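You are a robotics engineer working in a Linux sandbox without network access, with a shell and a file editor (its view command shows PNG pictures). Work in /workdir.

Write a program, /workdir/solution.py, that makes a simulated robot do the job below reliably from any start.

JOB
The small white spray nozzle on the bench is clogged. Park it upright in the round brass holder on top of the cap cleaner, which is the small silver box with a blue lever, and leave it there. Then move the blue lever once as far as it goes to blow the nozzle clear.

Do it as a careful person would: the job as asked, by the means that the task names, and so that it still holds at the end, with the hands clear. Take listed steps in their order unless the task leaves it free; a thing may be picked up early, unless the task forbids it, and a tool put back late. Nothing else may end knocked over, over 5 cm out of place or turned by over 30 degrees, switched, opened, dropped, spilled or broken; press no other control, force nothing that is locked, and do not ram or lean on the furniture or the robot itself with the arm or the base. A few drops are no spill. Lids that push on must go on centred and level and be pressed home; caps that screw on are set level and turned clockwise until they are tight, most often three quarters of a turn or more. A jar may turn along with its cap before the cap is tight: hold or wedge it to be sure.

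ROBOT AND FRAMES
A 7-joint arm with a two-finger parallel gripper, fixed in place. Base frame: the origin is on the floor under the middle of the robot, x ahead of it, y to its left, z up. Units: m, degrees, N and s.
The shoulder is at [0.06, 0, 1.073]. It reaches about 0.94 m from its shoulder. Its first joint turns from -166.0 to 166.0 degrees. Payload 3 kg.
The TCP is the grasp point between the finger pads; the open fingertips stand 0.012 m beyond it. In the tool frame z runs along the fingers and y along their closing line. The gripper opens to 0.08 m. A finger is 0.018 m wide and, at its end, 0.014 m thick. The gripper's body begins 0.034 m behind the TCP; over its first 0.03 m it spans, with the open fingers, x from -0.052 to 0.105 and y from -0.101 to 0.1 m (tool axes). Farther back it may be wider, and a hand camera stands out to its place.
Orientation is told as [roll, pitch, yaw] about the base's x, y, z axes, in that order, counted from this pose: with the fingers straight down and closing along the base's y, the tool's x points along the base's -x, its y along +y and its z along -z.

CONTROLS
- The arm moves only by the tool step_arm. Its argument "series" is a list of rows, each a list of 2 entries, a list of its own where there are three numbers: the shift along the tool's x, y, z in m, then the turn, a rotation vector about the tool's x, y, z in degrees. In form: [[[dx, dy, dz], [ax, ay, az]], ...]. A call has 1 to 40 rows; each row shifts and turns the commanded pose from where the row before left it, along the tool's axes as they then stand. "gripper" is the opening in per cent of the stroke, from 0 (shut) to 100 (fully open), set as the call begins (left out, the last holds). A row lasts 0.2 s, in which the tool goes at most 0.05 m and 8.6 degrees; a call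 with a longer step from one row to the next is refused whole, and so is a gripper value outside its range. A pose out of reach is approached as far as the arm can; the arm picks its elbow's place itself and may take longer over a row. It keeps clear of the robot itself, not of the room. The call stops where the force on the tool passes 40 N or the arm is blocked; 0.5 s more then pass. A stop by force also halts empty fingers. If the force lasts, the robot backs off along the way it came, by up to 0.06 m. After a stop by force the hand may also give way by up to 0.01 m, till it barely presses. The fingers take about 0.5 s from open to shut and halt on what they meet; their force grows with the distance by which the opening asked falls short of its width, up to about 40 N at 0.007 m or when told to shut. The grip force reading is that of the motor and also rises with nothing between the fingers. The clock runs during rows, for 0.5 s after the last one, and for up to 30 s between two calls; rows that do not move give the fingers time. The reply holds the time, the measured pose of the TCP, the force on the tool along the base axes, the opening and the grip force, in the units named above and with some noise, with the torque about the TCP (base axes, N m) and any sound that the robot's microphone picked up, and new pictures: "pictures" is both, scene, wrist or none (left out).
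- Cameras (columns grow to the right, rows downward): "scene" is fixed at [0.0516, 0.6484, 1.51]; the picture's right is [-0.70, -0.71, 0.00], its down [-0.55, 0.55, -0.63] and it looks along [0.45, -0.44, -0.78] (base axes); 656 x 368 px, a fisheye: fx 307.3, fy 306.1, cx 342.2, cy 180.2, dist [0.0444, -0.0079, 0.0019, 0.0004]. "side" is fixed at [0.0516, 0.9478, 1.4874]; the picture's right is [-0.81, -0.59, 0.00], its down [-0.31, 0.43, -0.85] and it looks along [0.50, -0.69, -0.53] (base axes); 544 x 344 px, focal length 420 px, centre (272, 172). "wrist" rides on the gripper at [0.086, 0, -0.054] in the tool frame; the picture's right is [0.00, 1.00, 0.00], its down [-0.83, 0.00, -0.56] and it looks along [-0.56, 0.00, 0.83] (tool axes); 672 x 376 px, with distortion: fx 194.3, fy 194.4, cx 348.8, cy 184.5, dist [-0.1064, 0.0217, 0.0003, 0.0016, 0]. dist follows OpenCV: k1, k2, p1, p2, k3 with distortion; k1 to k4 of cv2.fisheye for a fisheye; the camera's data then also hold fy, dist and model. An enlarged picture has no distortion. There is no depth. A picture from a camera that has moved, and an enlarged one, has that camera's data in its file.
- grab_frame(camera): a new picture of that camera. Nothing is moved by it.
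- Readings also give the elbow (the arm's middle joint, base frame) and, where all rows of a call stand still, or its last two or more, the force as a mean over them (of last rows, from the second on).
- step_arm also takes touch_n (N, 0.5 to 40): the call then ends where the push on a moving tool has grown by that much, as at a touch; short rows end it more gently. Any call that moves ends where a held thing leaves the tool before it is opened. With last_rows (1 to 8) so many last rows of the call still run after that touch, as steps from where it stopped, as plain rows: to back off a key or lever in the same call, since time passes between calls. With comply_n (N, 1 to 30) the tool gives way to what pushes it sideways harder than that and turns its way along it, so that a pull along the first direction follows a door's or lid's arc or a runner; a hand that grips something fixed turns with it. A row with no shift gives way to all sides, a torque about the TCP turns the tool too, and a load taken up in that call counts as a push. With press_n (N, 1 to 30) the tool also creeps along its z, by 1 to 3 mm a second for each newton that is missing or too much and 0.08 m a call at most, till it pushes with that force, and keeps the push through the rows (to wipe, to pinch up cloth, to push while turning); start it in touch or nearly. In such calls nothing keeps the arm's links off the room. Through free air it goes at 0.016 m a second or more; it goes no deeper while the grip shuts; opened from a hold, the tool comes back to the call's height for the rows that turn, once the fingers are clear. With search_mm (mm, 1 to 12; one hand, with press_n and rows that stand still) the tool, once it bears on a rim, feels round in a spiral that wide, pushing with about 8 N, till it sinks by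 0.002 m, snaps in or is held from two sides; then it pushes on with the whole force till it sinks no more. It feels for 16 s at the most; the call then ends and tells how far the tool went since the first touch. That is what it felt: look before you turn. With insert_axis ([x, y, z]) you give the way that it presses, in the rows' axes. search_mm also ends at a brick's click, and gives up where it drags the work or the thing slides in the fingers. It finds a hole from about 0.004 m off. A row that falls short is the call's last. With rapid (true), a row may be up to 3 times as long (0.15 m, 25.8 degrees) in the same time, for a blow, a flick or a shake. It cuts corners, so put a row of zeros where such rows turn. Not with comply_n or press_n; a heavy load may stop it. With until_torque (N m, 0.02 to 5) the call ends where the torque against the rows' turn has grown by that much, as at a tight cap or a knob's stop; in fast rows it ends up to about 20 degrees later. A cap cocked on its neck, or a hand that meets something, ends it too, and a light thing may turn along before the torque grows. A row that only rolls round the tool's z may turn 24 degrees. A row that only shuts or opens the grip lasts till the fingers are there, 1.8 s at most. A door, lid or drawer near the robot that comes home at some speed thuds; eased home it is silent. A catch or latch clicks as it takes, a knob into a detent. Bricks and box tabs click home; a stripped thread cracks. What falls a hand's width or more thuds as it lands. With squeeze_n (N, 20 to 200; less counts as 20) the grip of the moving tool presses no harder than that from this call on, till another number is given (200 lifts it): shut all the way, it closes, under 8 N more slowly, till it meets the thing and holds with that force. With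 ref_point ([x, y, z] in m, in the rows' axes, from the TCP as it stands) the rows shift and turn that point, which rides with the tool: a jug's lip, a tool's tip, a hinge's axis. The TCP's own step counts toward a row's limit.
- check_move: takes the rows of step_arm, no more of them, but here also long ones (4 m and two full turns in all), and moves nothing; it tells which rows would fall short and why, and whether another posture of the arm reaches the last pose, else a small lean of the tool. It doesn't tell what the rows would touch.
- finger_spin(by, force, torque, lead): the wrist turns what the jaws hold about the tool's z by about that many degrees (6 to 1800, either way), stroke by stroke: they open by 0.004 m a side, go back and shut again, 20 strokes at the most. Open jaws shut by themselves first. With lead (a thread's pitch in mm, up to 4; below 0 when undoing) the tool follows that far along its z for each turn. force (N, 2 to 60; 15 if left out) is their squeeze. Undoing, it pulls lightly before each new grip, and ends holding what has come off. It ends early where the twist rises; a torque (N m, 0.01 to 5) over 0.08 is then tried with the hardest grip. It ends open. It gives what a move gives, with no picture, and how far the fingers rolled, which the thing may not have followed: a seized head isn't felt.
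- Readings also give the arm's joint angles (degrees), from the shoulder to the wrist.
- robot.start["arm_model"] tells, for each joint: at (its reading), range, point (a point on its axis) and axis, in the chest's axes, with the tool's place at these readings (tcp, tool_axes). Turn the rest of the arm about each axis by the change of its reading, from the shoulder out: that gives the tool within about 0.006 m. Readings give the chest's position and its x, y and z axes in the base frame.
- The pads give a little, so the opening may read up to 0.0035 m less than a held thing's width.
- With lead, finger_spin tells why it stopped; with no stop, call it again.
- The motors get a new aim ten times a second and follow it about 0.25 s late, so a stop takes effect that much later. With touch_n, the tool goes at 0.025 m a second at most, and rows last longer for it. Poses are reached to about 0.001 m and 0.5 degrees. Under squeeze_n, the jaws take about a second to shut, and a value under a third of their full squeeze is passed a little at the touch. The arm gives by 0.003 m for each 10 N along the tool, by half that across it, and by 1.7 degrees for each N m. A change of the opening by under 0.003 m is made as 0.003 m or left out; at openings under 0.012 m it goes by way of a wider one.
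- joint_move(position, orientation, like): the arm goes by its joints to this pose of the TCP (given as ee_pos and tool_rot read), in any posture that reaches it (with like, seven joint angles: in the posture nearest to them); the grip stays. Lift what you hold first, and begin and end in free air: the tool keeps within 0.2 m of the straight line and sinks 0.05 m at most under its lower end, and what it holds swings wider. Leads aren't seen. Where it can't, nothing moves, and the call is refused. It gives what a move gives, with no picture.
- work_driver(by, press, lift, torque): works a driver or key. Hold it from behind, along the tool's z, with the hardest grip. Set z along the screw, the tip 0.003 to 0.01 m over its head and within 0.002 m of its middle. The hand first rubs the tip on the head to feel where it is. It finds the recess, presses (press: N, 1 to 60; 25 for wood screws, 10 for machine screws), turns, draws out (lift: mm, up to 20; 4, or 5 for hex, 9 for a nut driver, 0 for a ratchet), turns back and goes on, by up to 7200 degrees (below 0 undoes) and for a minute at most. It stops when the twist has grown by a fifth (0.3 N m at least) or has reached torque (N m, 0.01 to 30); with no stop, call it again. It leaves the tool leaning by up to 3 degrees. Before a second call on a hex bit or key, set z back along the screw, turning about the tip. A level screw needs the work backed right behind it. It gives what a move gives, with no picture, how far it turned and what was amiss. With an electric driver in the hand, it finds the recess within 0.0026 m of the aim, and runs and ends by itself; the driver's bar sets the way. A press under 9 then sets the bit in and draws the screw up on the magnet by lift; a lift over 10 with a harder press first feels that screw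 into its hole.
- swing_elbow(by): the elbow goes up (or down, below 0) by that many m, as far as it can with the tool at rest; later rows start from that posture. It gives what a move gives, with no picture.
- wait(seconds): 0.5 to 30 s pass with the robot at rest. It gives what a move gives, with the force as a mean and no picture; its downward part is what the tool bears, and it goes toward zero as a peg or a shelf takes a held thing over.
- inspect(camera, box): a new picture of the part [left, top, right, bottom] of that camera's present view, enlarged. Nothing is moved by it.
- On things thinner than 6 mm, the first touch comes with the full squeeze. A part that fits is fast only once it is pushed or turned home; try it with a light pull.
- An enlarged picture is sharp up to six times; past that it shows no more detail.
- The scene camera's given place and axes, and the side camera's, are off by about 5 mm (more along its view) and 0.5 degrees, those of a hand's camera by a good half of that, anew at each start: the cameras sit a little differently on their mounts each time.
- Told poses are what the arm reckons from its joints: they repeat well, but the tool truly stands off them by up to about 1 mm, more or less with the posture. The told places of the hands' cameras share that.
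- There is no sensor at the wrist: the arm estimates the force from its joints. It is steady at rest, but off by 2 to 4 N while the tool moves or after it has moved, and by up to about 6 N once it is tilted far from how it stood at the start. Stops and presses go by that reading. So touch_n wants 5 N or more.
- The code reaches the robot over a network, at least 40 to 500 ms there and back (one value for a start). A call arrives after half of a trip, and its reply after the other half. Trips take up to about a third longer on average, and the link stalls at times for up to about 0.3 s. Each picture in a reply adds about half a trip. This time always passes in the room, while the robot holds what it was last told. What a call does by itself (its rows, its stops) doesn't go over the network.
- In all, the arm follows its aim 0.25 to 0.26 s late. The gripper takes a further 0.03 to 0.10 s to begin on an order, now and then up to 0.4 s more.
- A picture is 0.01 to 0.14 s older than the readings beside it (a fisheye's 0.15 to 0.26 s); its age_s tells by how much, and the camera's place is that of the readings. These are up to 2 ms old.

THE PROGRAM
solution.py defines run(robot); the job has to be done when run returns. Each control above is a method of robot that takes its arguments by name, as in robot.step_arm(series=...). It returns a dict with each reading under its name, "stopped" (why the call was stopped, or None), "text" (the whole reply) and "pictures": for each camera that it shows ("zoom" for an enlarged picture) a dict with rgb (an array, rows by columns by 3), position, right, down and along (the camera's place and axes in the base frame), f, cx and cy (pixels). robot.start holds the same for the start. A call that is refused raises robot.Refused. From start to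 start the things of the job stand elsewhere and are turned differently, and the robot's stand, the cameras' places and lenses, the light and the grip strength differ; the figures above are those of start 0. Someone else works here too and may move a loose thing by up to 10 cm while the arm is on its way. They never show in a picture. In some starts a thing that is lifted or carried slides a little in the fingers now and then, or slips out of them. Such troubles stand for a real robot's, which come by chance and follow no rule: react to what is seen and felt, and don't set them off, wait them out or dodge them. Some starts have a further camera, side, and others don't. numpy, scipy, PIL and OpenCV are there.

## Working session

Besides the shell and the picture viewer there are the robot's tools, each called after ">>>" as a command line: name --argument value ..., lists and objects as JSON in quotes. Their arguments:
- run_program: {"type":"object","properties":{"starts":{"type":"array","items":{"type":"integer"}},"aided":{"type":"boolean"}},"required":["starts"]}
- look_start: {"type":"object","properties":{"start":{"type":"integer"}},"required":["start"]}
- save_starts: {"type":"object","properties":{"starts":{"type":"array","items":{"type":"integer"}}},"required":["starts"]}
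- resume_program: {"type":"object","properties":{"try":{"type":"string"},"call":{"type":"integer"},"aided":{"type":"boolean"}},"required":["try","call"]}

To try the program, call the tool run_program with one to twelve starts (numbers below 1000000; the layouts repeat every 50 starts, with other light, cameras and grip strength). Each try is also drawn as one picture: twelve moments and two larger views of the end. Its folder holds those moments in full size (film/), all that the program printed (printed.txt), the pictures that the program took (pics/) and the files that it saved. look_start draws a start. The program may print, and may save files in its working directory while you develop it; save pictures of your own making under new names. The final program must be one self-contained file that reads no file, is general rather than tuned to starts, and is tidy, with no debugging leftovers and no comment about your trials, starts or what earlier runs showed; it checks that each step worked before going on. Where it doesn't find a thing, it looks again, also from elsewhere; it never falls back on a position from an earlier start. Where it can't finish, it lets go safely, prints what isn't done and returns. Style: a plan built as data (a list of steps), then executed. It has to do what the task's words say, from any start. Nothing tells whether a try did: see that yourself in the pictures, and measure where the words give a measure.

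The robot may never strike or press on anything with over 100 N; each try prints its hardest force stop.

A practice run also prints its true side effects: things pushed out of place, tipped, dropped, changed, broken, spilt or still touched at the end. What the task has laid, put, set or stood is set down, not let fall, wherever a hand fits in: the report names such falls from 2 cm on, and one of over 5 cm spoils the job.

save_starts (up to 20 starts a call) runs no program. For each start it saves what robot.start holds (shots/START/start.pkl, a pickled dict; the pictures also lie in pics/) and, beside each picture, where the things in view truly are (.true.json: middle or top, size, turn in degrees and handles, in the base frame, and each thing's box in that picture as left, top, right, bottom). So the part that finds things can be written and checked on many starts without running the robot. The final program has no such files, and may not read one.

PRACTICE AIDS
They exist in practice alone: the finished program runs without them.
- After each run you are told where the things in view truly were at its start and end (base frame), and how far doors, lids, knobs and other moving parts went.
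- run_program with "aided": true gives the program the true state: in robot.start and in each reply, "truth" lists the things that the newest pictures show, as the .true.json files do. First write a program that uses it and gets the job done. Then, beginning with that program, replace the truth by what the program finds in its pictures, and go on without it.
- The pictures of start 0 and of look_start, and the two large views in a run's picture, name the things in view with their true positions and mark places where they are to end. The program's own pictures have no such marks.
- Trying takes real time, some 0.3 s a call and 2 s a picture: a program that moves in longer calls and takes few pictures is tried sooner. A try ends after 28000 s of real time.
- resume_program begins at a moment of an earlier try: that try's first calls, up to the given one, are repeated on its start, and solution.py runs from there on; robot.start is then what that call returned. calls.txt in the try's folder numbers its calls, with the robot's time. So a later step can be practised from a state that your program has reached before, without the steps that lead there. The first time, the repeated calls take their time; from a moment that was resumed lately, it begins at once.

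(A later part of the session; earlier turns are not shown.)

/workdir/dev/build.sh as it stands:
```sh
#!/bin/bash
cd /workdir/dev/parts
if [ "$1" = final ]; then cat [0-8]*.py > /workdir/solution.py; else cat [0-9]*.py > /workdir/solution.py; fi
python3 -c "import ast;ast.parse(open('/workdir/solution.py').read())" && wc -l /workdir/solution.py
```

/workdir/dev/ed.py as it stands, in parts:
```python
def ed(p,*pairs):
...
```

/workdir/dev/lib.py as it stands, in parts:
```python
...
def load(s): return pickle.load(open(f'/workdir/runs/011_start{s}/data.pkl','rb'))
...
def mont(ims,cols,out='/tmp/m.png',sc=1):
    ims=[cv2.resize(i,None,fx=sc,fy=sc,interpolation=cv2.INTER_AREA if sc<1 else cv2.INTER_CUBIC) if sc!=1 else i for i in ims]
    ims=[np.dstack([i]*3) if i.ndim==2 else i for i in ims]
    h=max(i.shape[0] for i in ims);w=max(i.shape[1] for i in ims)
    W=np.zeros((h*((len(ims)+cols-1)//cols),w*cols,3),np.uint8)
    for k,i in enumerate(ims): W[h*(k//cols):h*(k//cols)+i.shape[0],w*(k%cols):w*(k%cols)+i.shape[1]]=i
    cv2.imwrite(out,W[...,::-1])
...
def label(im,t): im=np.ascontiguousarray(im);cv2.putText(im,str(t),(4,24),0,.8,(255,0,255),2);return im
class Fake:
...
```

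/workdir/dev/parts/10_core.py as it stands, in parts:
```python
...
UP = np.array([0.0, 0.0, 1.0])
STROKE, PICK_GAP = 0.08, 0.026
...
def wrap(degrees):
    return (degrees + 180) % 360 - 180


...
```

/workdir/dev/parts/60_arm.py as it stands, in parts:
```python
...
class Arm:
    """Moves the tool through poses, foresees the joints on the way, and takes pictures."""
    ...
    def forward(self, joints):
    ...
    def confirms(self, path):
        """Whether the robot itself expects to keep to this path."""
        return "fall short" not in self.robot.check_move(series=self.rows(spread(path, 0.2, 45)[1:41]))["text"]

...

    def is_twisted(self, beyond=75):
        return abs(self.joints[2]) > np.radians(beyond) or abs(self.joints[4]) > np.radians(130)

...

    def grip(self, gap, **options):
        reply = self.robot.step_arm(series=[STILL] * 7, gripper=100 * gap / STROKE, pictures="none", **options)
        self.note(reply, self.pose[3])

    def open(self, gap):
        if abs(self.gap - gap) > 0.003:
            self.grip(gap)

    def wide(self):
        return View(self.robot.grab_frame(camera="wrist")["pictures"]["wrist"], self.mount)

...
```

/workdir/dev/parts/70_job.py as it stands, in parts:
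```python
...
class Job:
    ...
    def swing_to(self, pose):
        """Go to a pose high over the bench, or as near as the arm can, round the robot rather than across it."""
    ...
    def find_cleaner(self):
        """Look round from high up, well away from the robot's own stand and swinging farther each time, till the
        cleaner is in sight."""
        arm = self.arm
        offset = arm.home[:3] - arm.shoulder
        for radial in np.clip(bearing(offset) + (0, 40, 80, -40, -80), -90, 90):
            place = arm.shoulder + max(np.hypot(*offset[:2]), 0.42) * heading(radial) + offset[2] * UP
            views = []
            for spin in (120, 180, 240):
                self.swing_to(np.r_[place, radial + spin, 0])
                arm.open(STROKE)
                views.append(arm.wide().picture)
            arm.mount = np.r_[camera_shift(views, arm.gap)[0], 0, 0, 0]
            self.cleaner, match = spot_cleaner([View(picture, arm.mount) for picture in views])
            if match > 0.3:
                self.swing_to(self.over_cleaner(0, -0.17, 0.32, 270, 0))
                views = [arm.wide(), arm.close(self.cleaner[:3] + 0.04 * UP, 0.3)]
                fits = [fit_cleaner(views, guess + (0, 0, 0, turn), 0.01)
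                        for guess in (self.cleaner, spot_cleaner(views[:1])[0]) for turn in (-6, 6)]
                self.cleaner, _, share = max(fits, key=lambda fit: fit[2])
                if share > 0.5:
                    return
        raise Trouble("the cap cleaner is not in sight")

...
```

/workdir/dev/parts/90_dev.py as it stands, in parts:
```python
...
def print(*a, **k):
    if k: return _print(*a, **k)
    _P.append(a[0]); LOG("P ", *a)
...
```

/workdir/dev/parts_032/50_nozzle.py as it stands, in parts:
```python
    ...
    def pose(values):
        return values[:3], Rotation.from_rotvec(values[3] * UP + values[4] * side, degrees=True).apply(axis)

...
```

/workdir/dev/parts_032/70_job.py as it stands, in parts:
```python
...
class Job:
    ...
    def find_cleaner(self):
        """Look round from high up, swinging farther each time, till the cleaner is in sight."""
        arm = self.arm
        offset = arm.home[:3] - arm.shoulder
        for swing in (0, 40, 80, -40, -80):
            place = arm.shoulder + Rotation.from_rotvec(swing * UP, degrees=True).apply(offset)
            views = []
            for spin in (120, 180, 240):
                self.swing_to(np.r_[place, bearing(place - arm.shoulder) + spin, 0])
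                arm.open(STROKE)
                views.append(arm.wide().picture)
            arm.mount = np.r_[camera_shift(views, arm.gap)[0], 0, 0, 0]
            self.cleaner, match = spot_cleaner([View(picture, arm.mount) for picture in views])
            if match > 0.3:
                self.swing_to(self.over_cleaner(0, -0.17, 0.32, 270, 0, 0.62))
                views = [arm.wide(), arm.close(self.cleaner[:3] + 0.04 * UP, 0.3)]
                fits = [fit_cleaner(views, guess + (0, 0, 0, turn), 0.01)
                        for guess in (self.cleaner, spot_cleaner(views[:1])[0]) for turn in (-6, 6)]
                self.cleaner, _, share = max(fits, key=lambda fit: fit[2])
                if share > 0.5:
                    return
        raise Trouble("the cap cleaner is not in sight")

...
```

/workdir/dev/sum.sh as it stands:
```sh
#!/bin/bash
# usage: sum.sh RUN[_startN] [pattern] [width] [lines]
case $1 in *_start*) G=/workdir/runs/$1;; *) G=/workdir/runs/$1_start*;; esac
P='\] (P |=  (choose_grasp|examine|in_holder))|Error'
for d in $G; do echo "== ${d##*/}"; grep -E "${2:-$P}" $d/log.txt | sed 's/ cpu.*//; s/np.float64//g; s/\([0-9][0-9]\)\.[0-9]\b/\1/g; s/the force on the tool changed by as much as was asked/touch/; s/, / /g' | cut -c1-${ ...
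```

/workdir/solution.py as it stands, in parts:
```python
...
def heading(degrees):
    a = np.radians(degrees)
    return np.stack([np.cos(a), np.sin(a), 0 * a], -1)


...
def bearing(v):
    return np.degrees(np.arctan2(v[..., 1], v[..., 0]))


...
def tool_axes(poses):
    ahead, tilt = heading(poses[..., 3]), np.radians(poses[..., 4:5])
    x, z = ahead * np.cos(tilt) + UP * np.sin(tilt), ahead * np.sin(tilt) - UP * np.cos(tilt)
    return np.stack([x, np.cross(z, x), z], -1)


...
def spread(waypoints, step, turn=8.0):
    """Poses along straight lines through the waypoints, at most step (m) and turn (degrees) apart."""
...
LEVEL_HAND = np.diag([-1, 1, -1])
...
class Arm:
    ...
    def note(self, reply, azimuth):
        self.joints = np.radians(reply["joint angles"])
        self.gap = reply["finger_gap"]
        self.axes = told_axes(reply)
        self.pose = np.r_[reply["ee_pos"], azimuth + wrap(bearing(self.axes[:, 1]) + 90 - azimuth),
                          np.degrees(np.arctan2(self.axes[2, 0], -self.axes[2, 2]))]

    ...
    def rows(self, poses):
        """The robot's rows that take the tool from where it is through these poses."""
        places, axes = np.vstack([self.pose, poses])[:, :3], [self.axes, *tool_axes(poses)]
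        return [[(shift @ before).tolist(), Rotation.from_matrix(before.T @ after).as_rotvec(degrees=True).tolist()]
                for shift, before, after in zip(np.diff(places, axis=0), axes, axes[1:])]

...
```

View /workdir/runs/037_start397/film.png

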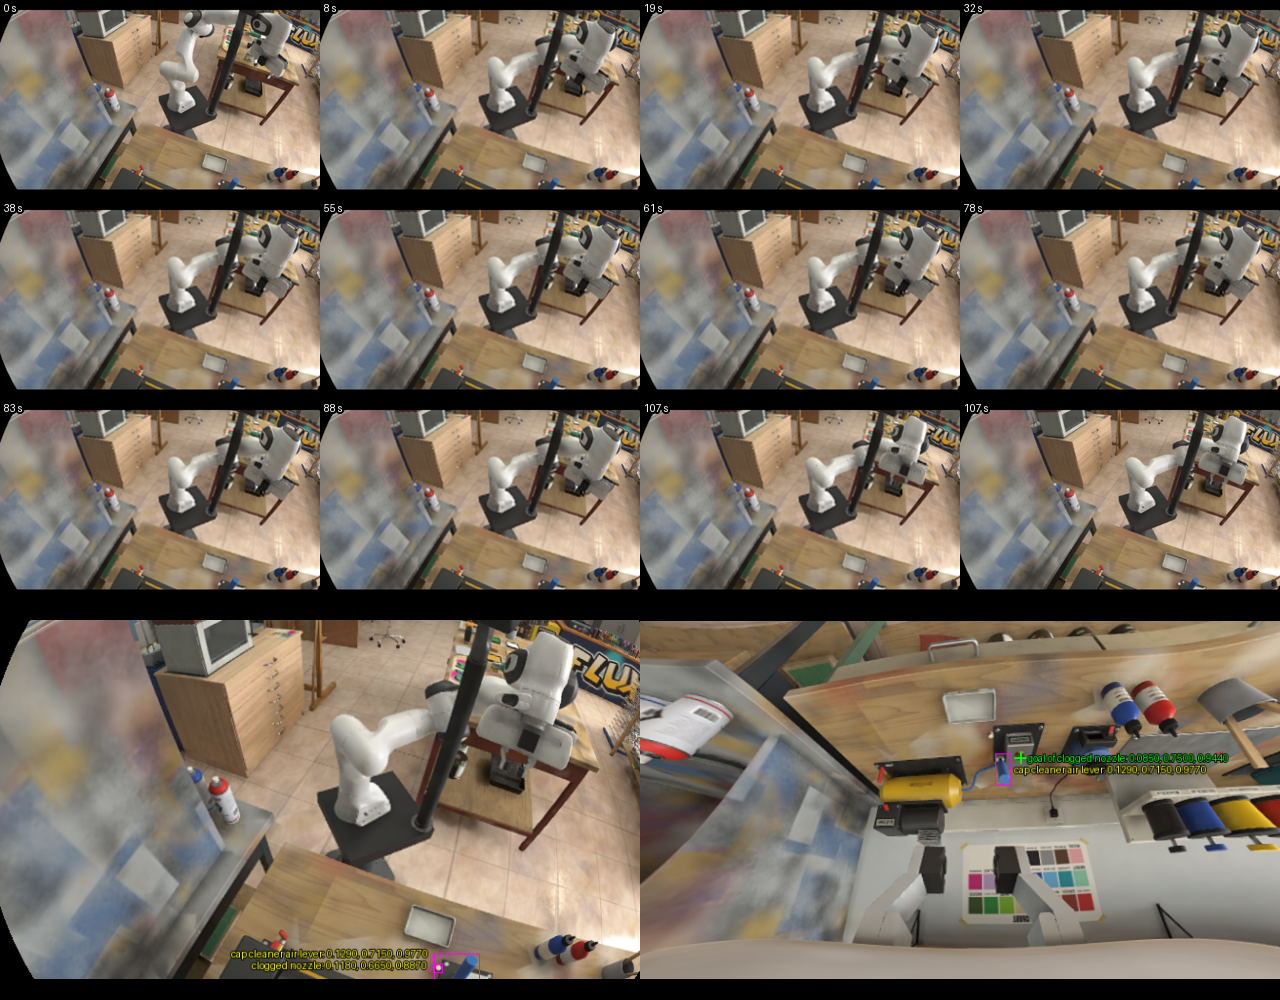

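```bash
cd /workdir/dev; python3 - <<'E'
from lib import *
for s in(397,497,97,197):
    a=Arm(Fake(s) if s<50 else type('F',(),{'start':pickle.load(open(f'/workdir/shots/{s}/start.pkl','rb'))}))
    print(s,np.degrees(a.joints).round(),a.pose.round(2));print(a.forward(a.joints)[2][[1,3,4,5,6]].round(2).tolist())
# the pole from two scene cameras
def fray(p,uv):
    K=np.array([[p['f'],0,p['cx']],[0,p.get('fy',p['f']),p['cy']],[0,0,1]]);x=cv2.fisheye.undistortPoints(np.array([[uv]],float),K,np.array(p['dist'],float))[0,0]
    return np.r_[x,1]@np.array([p['right'],p['down'],p['along']])
p=pickle.load(open('/workdir/shots/397/start.pkl','rb'))['pictures']['scene']
k=656/640
r=fray(p,(423*k,208*k));foot=p['position']+r*(.74-p['position'][2])/r[2];print(foot)
for uv in((450,130),(478,40),(484,5)):
    r=fray(p,np.array(uv)*k);t=(foot-p['position'])[:2]@r[:2]/(r[:2]@r[:2]);print(p['position']+t*r)
ims=[]
for s in(397,97,0,1):
    st=pickle.load(open(f'/workdir/shots/{s}/start.pkl','rb'))
    ims.append(label(np.asarray(st['pictures']['scene']['rgb'],np.uint8),s))
mont(ims,2)
E
```

```text
397 [ 48. -44.  52. 105.  34. 103.  99.] [ -0.23   0.34   1.28 180.    -0.1 ]
[[0.06, -0.0, 1.07], [-0.11, -0.09, 1.34], [-0.21, 0.25, 1.49], [-0.21, 0.25, 1.49], [-0.23, 0.34, 1.38]]
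497 [126.   6. -15.  80.   2.  94. 111.] [ -0.15   0.54   1.28 180.     0.  ]
[[0.06, 0.0, 1.07], [0.01, 0.1, 1.38], [-0.12, 0.46, 1.49], [-0.12, 0.46, 1.49], [-0.15, 0.54, 1.38]]
97 [ 75. -30.  24. 123.  12.  85.  95.] [ -0.06   0.39   1.23 179.9    0.1 ]
[[0.06, 0.0, 1.07], [0.0, -0.08, 1.38], [-0.05, 0.31, 1.43], [-0.05, 0.31, 1.43], [-0.06, 0.39, 1.33]]
197 [ 74. -28.  25. 122.  12.  84.  96.] [ -0.06   0.41   1.22 180.     0.1 ]
[[0.06, 0.0, 1.07], [0.0, -0.07, 1.39], [-0.05, 0.32, 1.43], [-0.05, 0.32, 1.43], [-0.06, 0.41, 1.32]]
[-0.1474  0.1929  0.74  ]
[-0.1419  0.1865  1.1306]
[-0.1413  0.1857  1.4125]
[-0.1364  0.1803  1.498 ]
```

View /tmp/m.png

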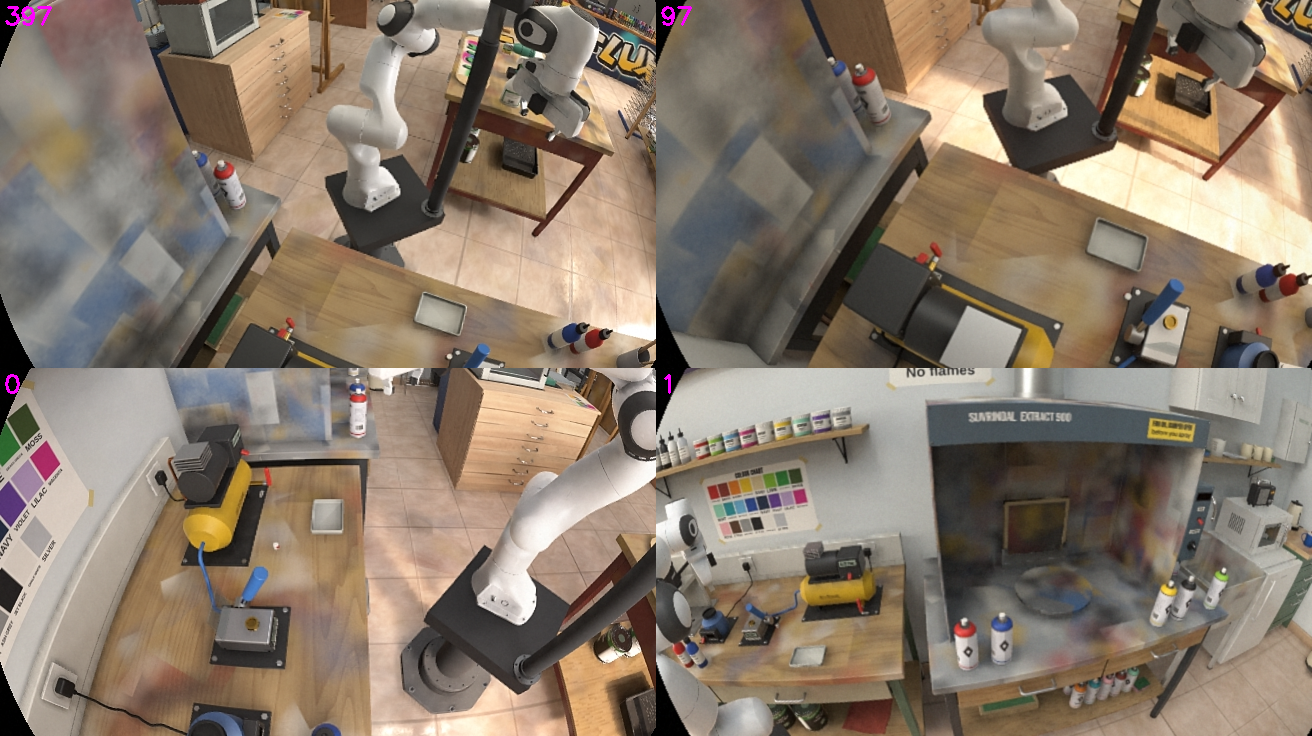

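```bash
cd /workdir/dev; cat parts/[0-7]*.py > ../solution.py; cat >> ../solution.py <<'E'

def run(robot):
    a=Arm(robot);out=open('log.txt','w')
    def P(*x): print(*x,file=out,flush=True)
    def chk(path): return robot.check_move(series=a.rows(spread(path,0.05,20)[1:41]))['text'].replace('\n',' ')[:210]
    def at(b,r,z,az=None,t=0): return np.r_[(a.shoulder+r*heading(b))[:2],z,(b+120 if az is None else az),t]
    h=a.pose;b0=bearing(h[:3]-a.shoulder)
    for r in(.45,.3):
      for z in(1.4,1.5,1.6,1.7):
        P(r,z,chk([h,at(b0,r,z,180),at(110,r,z,180),at(70,r,z,180)]))
    for b,r,z,az in((90,.45,1.28,210),(60,.45,1.28,180),(30,.45,1.28,150),(90,.45,1.5,210),(60,.4,1.5,180)):
        p=at(b,r,z,az);turn=Rotation.from_matrix(tool_axes(p)@LEVEL_HAND).as_euler('xyz',degrees=True)
        for like in([b,-20,0,110,0,90,b+180-az],None):
            try:
                rep=robot.joint_move(position=p[:3].tolist(),orientation=turn.tolist(),**({} if like is None else dict(like=like)))
                P('moved',b,r,z,like,rep['text'][:500]);return
            except robot.Refused as e: P('refused',b,r,z,bool(like),str(e)[:200])
E
```

```text
(no output)
```

>>> run_program --starts '[397]' --aided true

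```text
start 397: the program ran to its end; ended at 2 s after 18 calls; force stops 0; side effects: none; picture: runs/038_start397/film.png
truly, at the start (base frame, m): clogged nozzle middle [0.118, 0.665, 0.887], turned 13.0 degrees; cap cleaner spigot top [0.085, 0.75, 0.944], turned -135.0 degrees; cap cleaner air lever middle [0.129, 0.715, 0.977], turned to -0.0 degrees (shut 0.0, open 35.0)
truly, at the end (base frame, m): clogged nozzle middle [0.118, 0.665, 0.887], turned 13.0 degrees; cap cleaner spigot top [0.085, 0.75, 0.944], turned -135.0 degrees; cap cleaner air lever middle [0.129, 0.715, 0.977], turned to -0.0 degrees (shut 0.0, open 35.0)
truly, parts that move: cap cleaner air lever turns from 0 (shut) to 35 (open) degrees: -0 at the start, -0 to -0 on the way, -0 at the end
```

```bash
cd /workdir; dev/build.sh; cat $(ls -d runs/*_start397 | tail -1)/log.txt
```

```text
1720 /workdir/solution.py
0.45 1.4 would fall short: row 1, 2, 3, 4, 5, 6, 7, 8, 9, 10, 11, 12, 13, 14 (row 1: the arm would meet the robot's body; short by 0.01 m and 0.0 degrees; another posture of the arm reaches the last pose)
0.45 1.5 would fall short: row 1, 2, 3, 4, 5, 6, 7, 8, 9, 10, 11, 12, 13, 14, 15, 16 (row 1: the arm would meet the robot's body; short by 0.022 m and 0.0 degrees; no clear posture reaches the last pose from here; it do
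0.45 1.6 would fall short: row 1, 2, 3, 4, 5, 6, 7, 8, 9, 10, 11, 12, 13, 14, 15, 16, 17, 18 (row 1: the arm would meet the robot's body; short by 0.023 m and 0.0 degrees; no clear posture reaches the last pose from her
0.45 1.7 would fall short: row 1, 2, 3, 4, 5, 6, 7, 8, 9, 10, 11, 12, 13, 14, 15, 16, 17, 18, 19, 20 (row 1: the arm would meet the robot's body; short by 0.023 m and 0.0 degrees; no clear posture reaches the last pose 
0.3 1.4 would fall short: row 1, 2, 3, 4, 5, 6, 7, 8, 9, 10, 11, 12 (row 1: the arm would meet the robot's body; short by 0.024 m and 0.0 degrees; another posture of the arm reaches the last pose)
0.3 1.5 would fall short: row 1, 2, 3, 4, 5, 6, 7, 8, 9, 10, 11, 12, 13, 14 (row 1: the arm would meet the robot's body; short by 0.021 m and 0.0 degrees; another posture of the arm reaches the last pose)
0.3 1.6 would fall short: row 1, 2, 3, 4, 5, 6, 7, 8, 9, 10, 11, 12, 13, 14, 15, 16 (row 1: the arm would meet the robot's body; short by 0.022 m and 0.0 degrees; no clear posture reaches the last pose from here)
0.3 1.7 would fall short: row 1, 2, 3, 4, 5, 6, 7, 8, 9, 10, 11, 12, 13, 14, 15, 16, 17 (row 1: the arm would meet the robot's body; short by 0.023 m and 0.0 degrees; no clear posture reaches the last pose from here)
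refused 90 0.45 1.28 True it found no way there; nothing moved
refused 90 0.45 1.28 False it found no way there; nothing moved
refused 60 0.45 1.28 True it found no way there; nothing moved
refused 60 0.45 1.28 False it found no way there; nothing moved
refused 30 0.45 1.28 True it found no way there; nothing moved
refused 30 0.45 1.28 False it found no way there; nothing moved
refused 90 0.45 1.5 True it found no way there; nothing moved
refused 90 0.45 1.5 False it found no way there; nothing moved
refused 60 0.4 1.5 True it found no way there; nothing moved
refused 60 0.4 1.5 False it found no way there; nothing moved
```

```bash
cd /workdir/dev; cat parts/[0-7]*.py > ../solution.py; cat >> ../solution.py <<'E'

def run(robot):
    a=Arm(robot);out=open('log.txt','w')
    def P(*x): print(*x,file=out,flush=True)
    def at(b,r,z,az=None,t=0): return np.r_[(a.shoulder+r*heading(b))[:2],z,(b+120 if az is None else az),t]
    def jm(p,like=None):
        turn=Rotation.from_matrix(tool_axes(p)@LEVEL_HAND).as_euler('xyz',degrees=True)
        try:
            rep=robot.joint_move(position=p[:3].tolist(),orientation=turn.tolist(),**({} if like is None else dict(like=like)))
            a.note(rep,p[3]);P('moved',p.round(2),like,rep['joint angles'],rep['elbow'],rep['stopped'],rep['time_s']);return True
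        except robot.Refused as e: P('refused',p.round(2),bool(like),str(e)[:100])
    def front():
        return any(jm(at(b,.45,1.28),[b,-20,0,110,0,90,60]) for b in(90,60))
    for p in(at(180,.4,1.3,240),at(225,.35,1.35,300),at(180,.2,1.55,180,45),at(180,.1,1.7,180,90),at(0,0,1.8,90,90),at(60,.2,1.7,60,90)):
        if jm(p) and front(): return
E
```

```text
(no output)
```

>>> run_program --starts '[397]' --aided true

```text
start 397: the program ran to its end; ended at 7 s after 3 calls; force stops 0; side effects: none; picture: runs/039_start397/film.png
truly, at the start (base frame, m): clogged nozzle middle [0.118, 0.665, 0.887], turned 13.0 degrees; cap cleaner spigot top [0.085, 0.75, 0.944], turned -135.0 degrees; cap cleaner air lever middle [0.129, 0.715, 0.977], turned to -0.0 degrees (shut 0.0, open 35.0)
truly, at the end (base frame, m): clogged nozzle middle [0.118, 0.665, 0.887], turned 13.0 degrees; cap cleaner spigot top [0.085, 0.75, 0.944], turned -135.0 degrees; cap cleaner air lever middle [0.129, 0.715, 0.977], turned to -0.0 degrees (shut 0.0, open 35.0); compressor switch middle [0.464, 0.493, 1.059], turned to -0.0 degrees (shut 0.0, open 50.0); compressor drain valve middle [0.448, 0.448, 0.949], turned to 0.0 degrees (shut 0.0, open 90.0)
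truly, parts that move: cap cleaner air lever turns from 0 (shut) to 35 (open) degrees: -0 at the start, -0 to -0 on the way, -0 at the end; compressor switch turns from 0 (shut) to 50 (open) degrees: -0 at the start, -0 to -0 on the way, -0 at the end; compressor drain valve turns from 0 (shut) to 90 (open) degrees: 0 at the start, 0 to 0 on the way, 0 at the end
```

```bash
cd /workdir; dev/build.sh; cat $(ls -d runs/*_start397 | tail -1)/log.txt
```

```text
1720 /workdir/solution.py
moved [ -0.34  -0.     1.3  240.     0.  ] None [119.4, -38.4, 38.8, 109.9, 23.4, 100.7, 96.3] [0.0859, -0.1521, 1.361] None 2.8
refused [6.00e-02 4.50e-01 1.28e+00 2.10e+02 0.00e+00] True it found no way there; nothing moved
moved [  0.29   0.39   1.28 180.     0.  ] [60, -20, 0, 110, 0, 90, 60] [57.9, -18.3, 1.6, 107.5, 0.6, 90.9, 59.1] [0.0468, -0.0169, 1.3989] None 6.9
```

```bash
cd /workdir/dev; python3 - <<'E'
from ed import ed
ed('60_arm.py',
('''    def is_twisted(self''','''    def grip(self'''),
'''    def jump(self, pose):
        """Go to a high pose by the joints, into the plainest posture there. Returns whether a way was found."""
        radial = bearing(pose[:3] - self.shoulder)
        like = np.array([radial, 0, 0, np.degrees(self.joints[3]), 0, 60, wrap(radial + 225 - pose[3]) - 45])
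        turn = Rotation.from_matrix(tool_axes(pose) @ LEVEL_HAND).as_euler("xyz", degrees=True)
        try:
            reply = self.robot.joint_move(position=pose[:3].tolist(), orientation=turn.tolist(), like=like.tolist())
        except self.robot.Refused:
            return False
        self.note(reply, pose[3])
        return True

    def is_twisted(self, beyond=75):
        return abs(self.joints[2]) > np.radians(beyond) or abs(self.joints[4]) > np.radians(130)

    def untwist(self, beyond=75):
        """High over the bench: turn the upper arm and the wrist back where they have wound themselves up."""
        if self.is_twisted(beyond):
            self.jump(self.pose)

    def lookout(self, radial, spin=120):
        """A pose at this bearing, as high as the arm began and well away from the robot's own stand."""
        offset = self.home[:3] - self.shoulder
        place = self.shoulder + max(np.hypot(*offset[:2]), 0.42) * heading(radial) + offset[2] * UP
        return np.r_[place, radial + spin, 0]

    def come_round(self):
        """Where the arm is caught behind the pole on its stand, back away and come forward over the shoulder."""
        side = np.sign(self.pose[1])
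        if self.pose[0] < self.shoulder[0] and not self.confirms([self.pose, self.lookout(90 * side)]):
            for radials in ((179, 165), (60, 45, 30)):
                any(self.jump(self.lookout(radial * side)) for radial in radials)
            self.home, self.home_joints = self.pose, self.joints

''')
ed('70_job.py',
('''        """Look round from high up''','''                arm.open(STROKE)
                views.append(arm.wide().picture)'''),
'''        """Look round from high up, swinging farther each time, till the cleaner is in sight."""
        arm = self.arm
        arm.come_round()
        for radial in np.clip(bearing(arm.home[:3] - arm.shoulder) + (0, 40, 80, -40, -80), -90, 90):
            views = []
            for spin in (120, 180, 240):
                self.swing_to(arm.lookout(radial, spin))
''')
E
./build.sh
```

```text
1739 /workdir/solution.py
```

>>> save_starts --starts '[597,647,697,747,797,847,897,947,997,1047,1097,1147,1197,149,199,249,299,349,399,449]'

```text
shots/597: start.pkl, pics/000_scene.true.json, pics/000_wrist.true.json, pics/000_side.true.json
shots/647: start.pkl, pics/000_scene.true.json, pics/000_wrist.true.json, pics/000_side.true.json
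shots/697: start.pkl, pics/000_scene.true.json, pics/000_wrist.true.json, pics/000_side.true.json
shots/747: start.pkl, pics/000_scene.true.json, pics/000_wrist.true.json, pics/000_side.true.json
shots/797: start.pkl, pics/000_scene.true.json, pics/000_wrist.true.json, pics/000_side.true.json
shots/847: start.pkl, pics/000_scene.true.json, pics/000_wrist.true.json, pics/000_side.true.json
shots/897: start.pkl, pics/000_scene.true.json, pics/000_wrist.true.json, pics/000_side.true.json
shots/947: start.pkl, pics/000_scene.true.json, pics/000_wrist.true.json, pics/000_side.true.json
shots/997: start.pkl, pics/000_scene.true.json, pics/000_wrist.true.json, pics/000_side.true.json
shots/1047: start.pkl, pics/000_scene.true.json, pics/000_wrist.true.json, pics/000_side.true.json
shots/1097: start.pkl, pics/000_scene.true.json, pics/000_wrist.true.json, pics/000_side.true.json
shots/1147: start.pkl, pics/000_scene.true.json, pics/000_wrist.true.json, pics/000_side.true.json
shots/1197: start.pkl, pics/000_scene.true.json, pics/000_wrist.true.json, pics/000_side.true.json
shots/149: start.pkl, pics/000_scene.true.json, pics/000_wrist.true.json, pics/000_side.true.json
shots/199: start.pkl, pics/000_scene.true.json, pics/000_wrist.true.json, pics/000_side.true.json
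shots/249: start.pkl, pics/000_scene.true.json, pics/000_wrist.true.json, pics/000_side.true.json
shots/299: start.pkl, pics/000_scene.true.json, pics/000_wrist.true.json, pics/000_side.true.json
shots/349: start.pkl, pics/000_scene.true.json, pics/000_wrist.true.json, pics/000_side.true.json
shots/399: start.pkl, pics/000_scene.true.json, pics/000_wrist.true.json, pics/000_side.true.json
shots/449: start.pkl, pics/000_scene.true.json, pics/000_wrist.true.json, pics/000_side.true.json
```

```bash
cd /workdir; python3 - <<'E'
import pickle,numpy as np,os
for s in sorted(map(int,os.listdir('shots')),key=lambda s:(s%50,s)):
    if s<50: continue
    st=pickle.load(open(f'shots/{s}/start.pkl','rb'));e=np.array(st['ee_pos'])-[.06,0,0]
    print(s,'%d/%.2f/%.2f'%(np.degrees(np.arctan2(e[1],e[0])),np.hypot(*e[:2]),e[2]),np.round(st['joint angles'][:3]).astype(int).tolist(),end=' | ')
E
```

```text
97 106/0.41/1.23 [75, -30, 24] | 147 97/0.45/1.27 [46, -25, 39] | 197 106/0.42/1.22 [74, -28, 25] | 247 63/0.42/1.26 [59, -24, 4] | 297 65/0.50/1.28 [65, -8, 0] | 347 61/0.51/1.23 [62, -9, 0] | 397 130/0.45/1.28 [48, -44, 52] | 447 58/0.35/1.21 [65, -39, -4] | 497 111/0.58/1.28 [126, 6, -15] | 547 43/0.49/1.20 [42, -14, 2] | 597 116/0.52/1.30 [47, 52, 118] | 647 38/0.45/1.26 [35, -18, 3] | 697 94/0.44/1.30 [68, -20, 21] | 747 107/0.54/1.24 [24, -18, 72] | 797 65/0.42/1.30 [59, -24, 5] | 847 99/0.39/1.27 [68, -31, 22] | 897 50/0.35/1.21 [47, -38, 2] | 947 60/0.39/1.25 [54, -29, 4] | 997 63/0.47/1.20 [60, -17, 3] | 1047 108/0.46/1.20 [78, -21, 26] | 1097 49/0.42/1.25 [45, -24, 3] | 1147 66/0.42/1.30 [60, -23, 5] | 1197 42/0.41/1.26 [38, -27, 4] | 149 -79/0.53/1.29 [-78, -4, -2] | 199 -42/0.44/1.25 [-26, -22, -13] | 249 -48/0.39/1.28 [-26, -30, -16] | 299 -79/0.53/1.23 [-77, -6, -2] |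 349 -67/0.44/1.27 [-64, -21, -3] | 399 -108/0.50/1.21 [-106, -12, -2] | 449 -117/0.57/1.25 [-116, 3, -1] | 
```

>>> run_program --starts '[397,597,747,1047,449]'

```text
start 397: the program ran to its end; ended at 258 s after 136 calls; force stops 0; side effects: none; picture: runs/041_start397/film.png
truly, at the start (base frame, m): clogged nozzle middle [0.118, 0.665, 0.887], turned 13.0 degrees; cap cleaner spigot top [0.085, 0.75, 0.944], turned -135.0 degrees; cap cleaner air lever middle [0.129, 0.715, 0.977], turned to -0.0 degrees (shut 0.0, open 35.0)
truly, at the end (base frame, m): clogged nozzle middle [0.083, 0.75, 0.951], turned 1.0 degrees; cap cleaner spigot top [0.085, 0.75, 0.944], turned -135.0 degrees; cap cleaner air lever middle [0.129, 0.715, 0.977], turned to -0.0 degrees (shut 0.0, open 35.0); ink bottle cap middle [-0.184, 0.792, 1.021], turned -45.0 degrees; clogged caps dish middle [0.081, 0.555, 0.888], turned -45.0 degrees; ink bottle middle [-0.184, 0.792, 0.947], turned -45.0 degrees; ink bottle cap middle [-0.241, 0.848, 1.021], turned -45.0 degrees; ink mixer cup middle [-0.057, 0.948, 0.975], slid to -0.0 (shut 0.0, open 0.005); ink bottle middle [-0.241, 0.848, 0.947], turned -45.0 degrees; ink mixer switch middle [-0.141, 0.906, 0.906], turned to -0.0 degrees (shut 0.0, open 50.0)
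truly, parts that move: cap cleaner air lever turns from 0 (shut) to 35 (open) degrees: -0 at the start, -0 to 35 on the way, -0 at the end; compressor switch turns from 0 (shut) to 50 (open) degrees: -0 at the start, -0 to -0 on the way, -0 at the end; compressor drain valve turns from 0 (shut) to 90 (open) degrees: 0 at the start, 0 to 0 on the way, 0 at the end; ink mixer cup slides from 0 (shut) to 5 (open) mm: -0 at the start, -0 to -0 on the way, -0 at the end; ink mixer switch turns from 0 (shut) to 50 (open) degrees: -0 at the start, -0 to -0 on the way, -0 at the end; right aerosol bench drawer slides from 0 (shut) to 360 (open) mm: 0 at the start, 0 to 0 on the way, 0 at the end
258.3 0 s been moved once to its stop.

start 597: the program ran to its end; ended at 272 s after 140 calls; force stops 0; side effects: none; picture: runs/041_start597/film.png
truly, at the start (base frame, m): clogged nozzle middle [0.118, 0.665, 0.887], turned 13.0 degrees; cap cleaner spigot top [0.085, 0.75, 0.944], turned -135.0 degrees; cap cleaner air lever middle [0.129, 0.715, 0.977], turned to -0.0 degrees (shut 0.0, open 35.0); ink bottle cap middle [-0.184, 0.792, 1.021], turned -45.0 degrees
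truly, at the end (base frame, m): clogged nozzle middle [0.083, 0.749, 0.951], turned -35.0 degrees; cap cleaner spigot top [0.085, 0.75, 0.944], turned -135.0 degrees; cap cleaner air lever middle [0.129, 0.715, 0.977], turned to -0.0 degrees (shut 0.0, open 35.0); ink bottle cap middle [-0.184, 0.792, 1.021], turned -45.0 degrees; clogged caps dish middle [0.081, 0.555, 0.888], turned -45.0 degrees; ink bottle middle [-0.184, 0.792, 0.947], turned -45.0 degrees; ink bottle cap middle [-0.24, 0.849, 1.021], turned -45.0 degrees; ink mixer cup middle [-0.057, 0.948, 0.975], slid to -0.0 (shut 0.0, open 0.005); ink bottle middle [-0.24, 0.849, 0.947], turned -45.0 degrees; ink mixer switch middle [-0.14, 0.906, 0.906], turned to -0.0 degrees (shut 0.0, open 50.0)
truly, parts that move: cap cleaner air lever turns from 0 (shut) to 35 (open) degrees: -0 at the start, -0 to 35 on the way, -0 at the end; compressor switch turns from 0 (shut) to 50 (open) degrees: -0 at the start, -0 to -0 on the way, -0 at the end; compressor drain valve turns from 0 (shut) to 90 (open) degrees: 0 at the start, 0 to 0 on the way, 0 at the end; ink mixer cup slides from 0 (shut) to 5 (open) mm: -0 at the start, -0 to -0 on the way, -0 at the end; ink mixer switch turns from 0 (shut) to 50 (open) degrees: -0 at the start, -0 to -0 on the way, -0 at the end; right aerosol bench drawer slides from 0 (shut) to 360 (open) mm: 0 at the start, 0 to 0 on the way, 0 at the end
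271.6 0 s been moved once to its stop.

start 747: the program ran to its end; ended at 249 s after 131 calls; force stops 0; side effects: none; picture: runs/041_start747/film.png
truly, at the start (base frame, m): clogged nozzle middle [0.118, 0.665, 0.887], turned 13.0 degrees; cap cleaner spigot top [0.085, 0.75, 0.944], turned -135.0 degrees; cap cleaner air lever middle [0.129, 0.715, 0.977], turned to -0.0 degrees (shut 0.0, open 35.0); ink bottle cap middle [-0.184, 0.792, 1.021], turned -45.0 degrees; clogged caps dish middle [0.081, 0.555, 0.888], turned -45.0 degrees; ink bottle middle [-0.184, 0.792, 0.947], turned -45.0 degrees; ink bottle cap middle [-0.241, 0.848, 1.021], turned -45.0 degrees
truly, at the end (base frame, m): clogged nozzle middle [0.084, 0.75, 0.951], turned -29.0 degrees; cap cleaner spigot top [0.085, 0.75, 0.944], turned -135.0 degrees; cap cleaner air lever middle [0.129, 0.715, 0.977], turned to -0.0 degrees (shut 0.0, open 35.0); ink bottle cap middle [-0.184, 0.792, 1.021], turned -45.0 degrees; clogged caps dish middle [0.081, 0.555, 0.888], turned -45.0 degrees; ink bottle middle [-0.184, 0.792, 0.947], turned -45.0 degrees; ink bottle cap middle [-0.241, 0.848, 1.021], turned -45.0 degrees; ink mixer cup middle [-0.057, 0.948, 0.975], slid to -0.0 (shut 0.0, open 0.005); ink bottle middle [-0.241, 0.848, 0.947], turned -45.0 degrees; ink mixer switch middle [-0.141, 0.906, 0.906], turned to -0.0 degrees (shut 0.0, open 50.0)
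truly, parts that move: cap cleaner air lever turns from 0 (shut) to 35 (open) degrees: -0 at the start, -0 to 35 on the way, -0 at the end; compressor switch turns from 0 (shut) to 50 (open) degrees: -0 at the start, -0 to -0 on the way, -0 at the end; ink mixer cup slides from 0 (shut) to 5 (open) mm: -0 at the start, -0 to -0 on the way, -0 at the end; ink mixer switch turns from 0 (shut) to 50 (open) degrees: -0 at the start, -0 to -0 on the way, -0 at the end; compressor drain valve turns from 0 (shut) to 90 (open) degrees: 0 at the start, 0 to 0 on the way, 0 at the end; right aerosol bench drawer slides from 0 (shut) to 360 (open) mm: 0 at the start, 0 to 0 on the way, 0 at the end
248.7 0 s been moved once to its stop.

start 1047: the program ran to its end; ended at 231 s after 125 calls; force stops 0; side effects: none; picture: runs/041_start1047/film.png
truly, at the start (base frame, m): clogged nozzle middle [0.118, 0.665, 0.887], turned 13.0 degrees; cap cleaner spigot top [0.085, 0.75, 0.944], turned -135.0 degrees; cap cleaner air lever middle [0.129, 0.715, 0.977], turned to -0.0 degrees (shut 0.0, open 35.0); clogged caps dish middle [0.081, 0.555, 0.888], turned -45.0 degrees; ink bottle cap middle [-0.184, 0.792, 1.021], turned -45.0 degrees
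truly, at the end (base frame, m): clogged nozzle middle [0.084, 0.75, 0.951], turned 5.0 degrees; cap cleaner spigot top [0.085, 0.75, 0.944], turned -135.0 degrees; cap cleaner air lever middle [0.129, 0.715, 0.977], turned to -0.0 degrees (shut 0.0, open 35.0); ink bottle cap middle [-0.184, 0.792, 1.021], turned -45.0 degrees; clogged caps dish middle [0.081, 0.555, 0.888], turned -45.0 degrees; ink bottle middle [-0.184, 0.792, 0.947], turned -45.0 degrees; ink bottle cap middle [-0.241, 0.848, 1.021], turned -45.0 degrees; ink mixer cup middle [-0.057, 0.948, 0.975], slid to -0.0 (shut 0.0, open 0.005); ink bottle middle [-0.241, 0.848, 0.947], turned -45.0 degrees; ink mixer switch middle [-0.141, 0.906, 0.906], turned to -0.0 degrees (shut 0.0, open 50.0)
truly, parts that move: cap cleaner air lever turns from 0 (shut) to 35 (open) degrees: -0 at the start, -0 to 35 on the way, -0 at the end; compressor switch turns from 0 (shut) to 50 (open) degrees: -0 at the start, -0 to -0 on the way, -0 at the end; ink mixer cup slides from 0 (shut) to 5 (open) mm: -0 at the start, -0 to -0 on the way, -0 at the end; ink mixer switch turns from 0 (shut) to 50 (open) degrees: -0 at the start, -0 to -0 on the way, -0 at the end; compressor drain valve turns from 0 (shut) to 90 (open) degrees: 0 at the start, 0 to 0 on the way, 0 at the end; right aerosol bench drawer slides from 0 (shut) to 360 (open) mm: 0 at the start, 0 to 0 on the way, 0 at the end
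230.7 0 s been moved once to its stop.

start 449: the program ran to its end; ended at 389 s after 174 calls; force stops 0; side effects: none; picture: runs/041_start449/film.png
truly, at the start (base frame, m): clogged nozzle middle [0.219, -0.727, 0.887], turned -17.0 degrees; cap cleaner spigot top [0.12, -0.69, 0.944], turned 90.0 degrees; cap cleaner air lever middle [0.064, -0.697, 0.977], turned to -0.0 degrees (shut 0.0, open 35.0); compressor switch middle [-0.33, -0.777, 1.059], turned to -0.0 degrees (shut 0.0, open 50.0); compressor drain valve middle [-0.35, -0.733, 0.949], turned to 0.0 degrees (shut 0.0, open 90.0); clogged caps dish middle [-0.004, -0.55, 0.888], turned -180.0 degrees
truly, at the end (base frame, m): clogged nozzle middle [0.121, -0.69, 0.951], turned -31.0 degrees; cap cleaner spigot top [0.12, -0.69, 0.944], turned 90.0 degrees; cap cleaner air lever middle [0.064, -0.697, 0.977], turned to -0.0 degrees (shut 0.0, open 35.0); ink bottle cap middle [0.34, -0.53, 1.021], turned -180.0 degrees; clogged caps dish middle [-0.004, -0.55, 0.888], turned -180.0 degrees; ink bottle middle [0.34, -0.53, 0.947], turned -180.0 degrees; ink bottle cap middle [0.42, -0.53, 1.021], turned -180.0 degrees; ink mixer cup middle [0.36, -0.73, 0.975], slid to -0.0 (shut 0.0, open 0.005); ink bottle middle [0.42, -0.53, 0.947], turned -180.0 degrees; ink mixer switch middle [0.39, -0.641, 0.906], turned to -0.0 degrees (shut 0.0, open 50.0)
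truly, parts that move: cap cleaner air lever turns from 0 (shut) to 35 (open) degrees: -0 at the start, -0 to 35 on the way, -0 at the end; compressor switch turns from 0 (shut) to 50 (open) degrees: -0 at the start, -0 to -0 on the way, -0 at the end; compressor drain valve turns from 0 (shut) to 90 (open) degrees: 0 at the start, 0 to 0 on the way, 0 at the end; ink mixer cup slides from 0 (shut) to 5 (open) mm: -0 at the start, -0 to -0 on the way, -0 at the end; ink mixer switch turns from 0 (shut) to 50 (open) degrees: -0 at the start, -0 to -0 on the way, -0 at the end; black tint pump slides from 0 (shut) to 13 (open) mm: -0 at the start, -0 to -0 on the way, -0 at the end; blue tint pump slides from 0 (shut) to 13 (open) mm: -0 at the start, -0 to -0 on the way, -0 at the end
388.6 1 s been moved once to its stop.
```

```bash
cd /workdir; R=$(ls runs | tail -1 | cut -c1-3); dev/sum.sh $R '\] P |joint_move|out of reach' 190
```

```text
== 041_start1047
[ 230] P  The nozzle stands in the holder and the lever has been moved once to its stop.
== 041_start397
[   4.0]    swing joint_move None [-0.3863 0.0076 1.2823] [0.0 0.0 119] [159 -19 15 107 5.1 91 55] 
[   9.0]    swing joint_move None [0.2834 0.3863 1.2825] [0.1 0.1 -0.2] [58 -18 1.0 107 0.4 91 59] 
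[ 258] P  The nozzle stands in the holder and the lever has been moved once to its stop.
== 041_start449
[ 127] P  Could not stand the nozzle where it can be taken: the nozzle is no longer where it was.
[ 388] P  The nozzle stands in the holder and the lever has been moved once to its stop.
== 041_start597
[   7.5]    swing joint_move None [0.3223 0.4531 1.3011] [0.2 0.1 0.1] [50 -4.3 9.2 89 0.9 94 59] 
[ 271] P  The nozzle stands in the holder and the lever has been moved once to its stop.
== 041_start747
[  35]    swing joint_move None [-0.0569 0.6581 1.2039] [0.0 19 -135] [98 13 6.6 85 -19 72 -115] 
[ 248] P  The nozzle stands in the holder and the lever has been moved once to its stop.
```

```bash
cd /workdir; cp -r dev/parts dev/parts_041; dev/build.sh final; cp solution.py dev/final_041.py; awk 'length>120{print FILENAME": "FNR": "length}' solution.py; python3 -m pyflakes solution.py 2>&1 | head; python3 - <<'E'
import ast,re
s=open('/workdir/solution.py').read();t=ast.parse(s)
names=set()
for n in ast.walk(t):
    if isinstance(n,(ast.FunctionDef,ast.ClassDef)): names.add(n.name)
    if isinstance(n,ast.Name) and isinstance(n.ctx,ast.Store): names.add(n.id)
    if isinstance(n,ast.Attribute) and isinstance(n.ctx,ast.Store): names.add(n.attr)
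print([n for n in names if len(re.findall(r'\b'+n+r'\b',s))<2])
E
dev/build.sh
```

```text
1634 /workdir/solution.py
python3.13: No module named pyflakes
[]
1739 /workdir/solution.py
```

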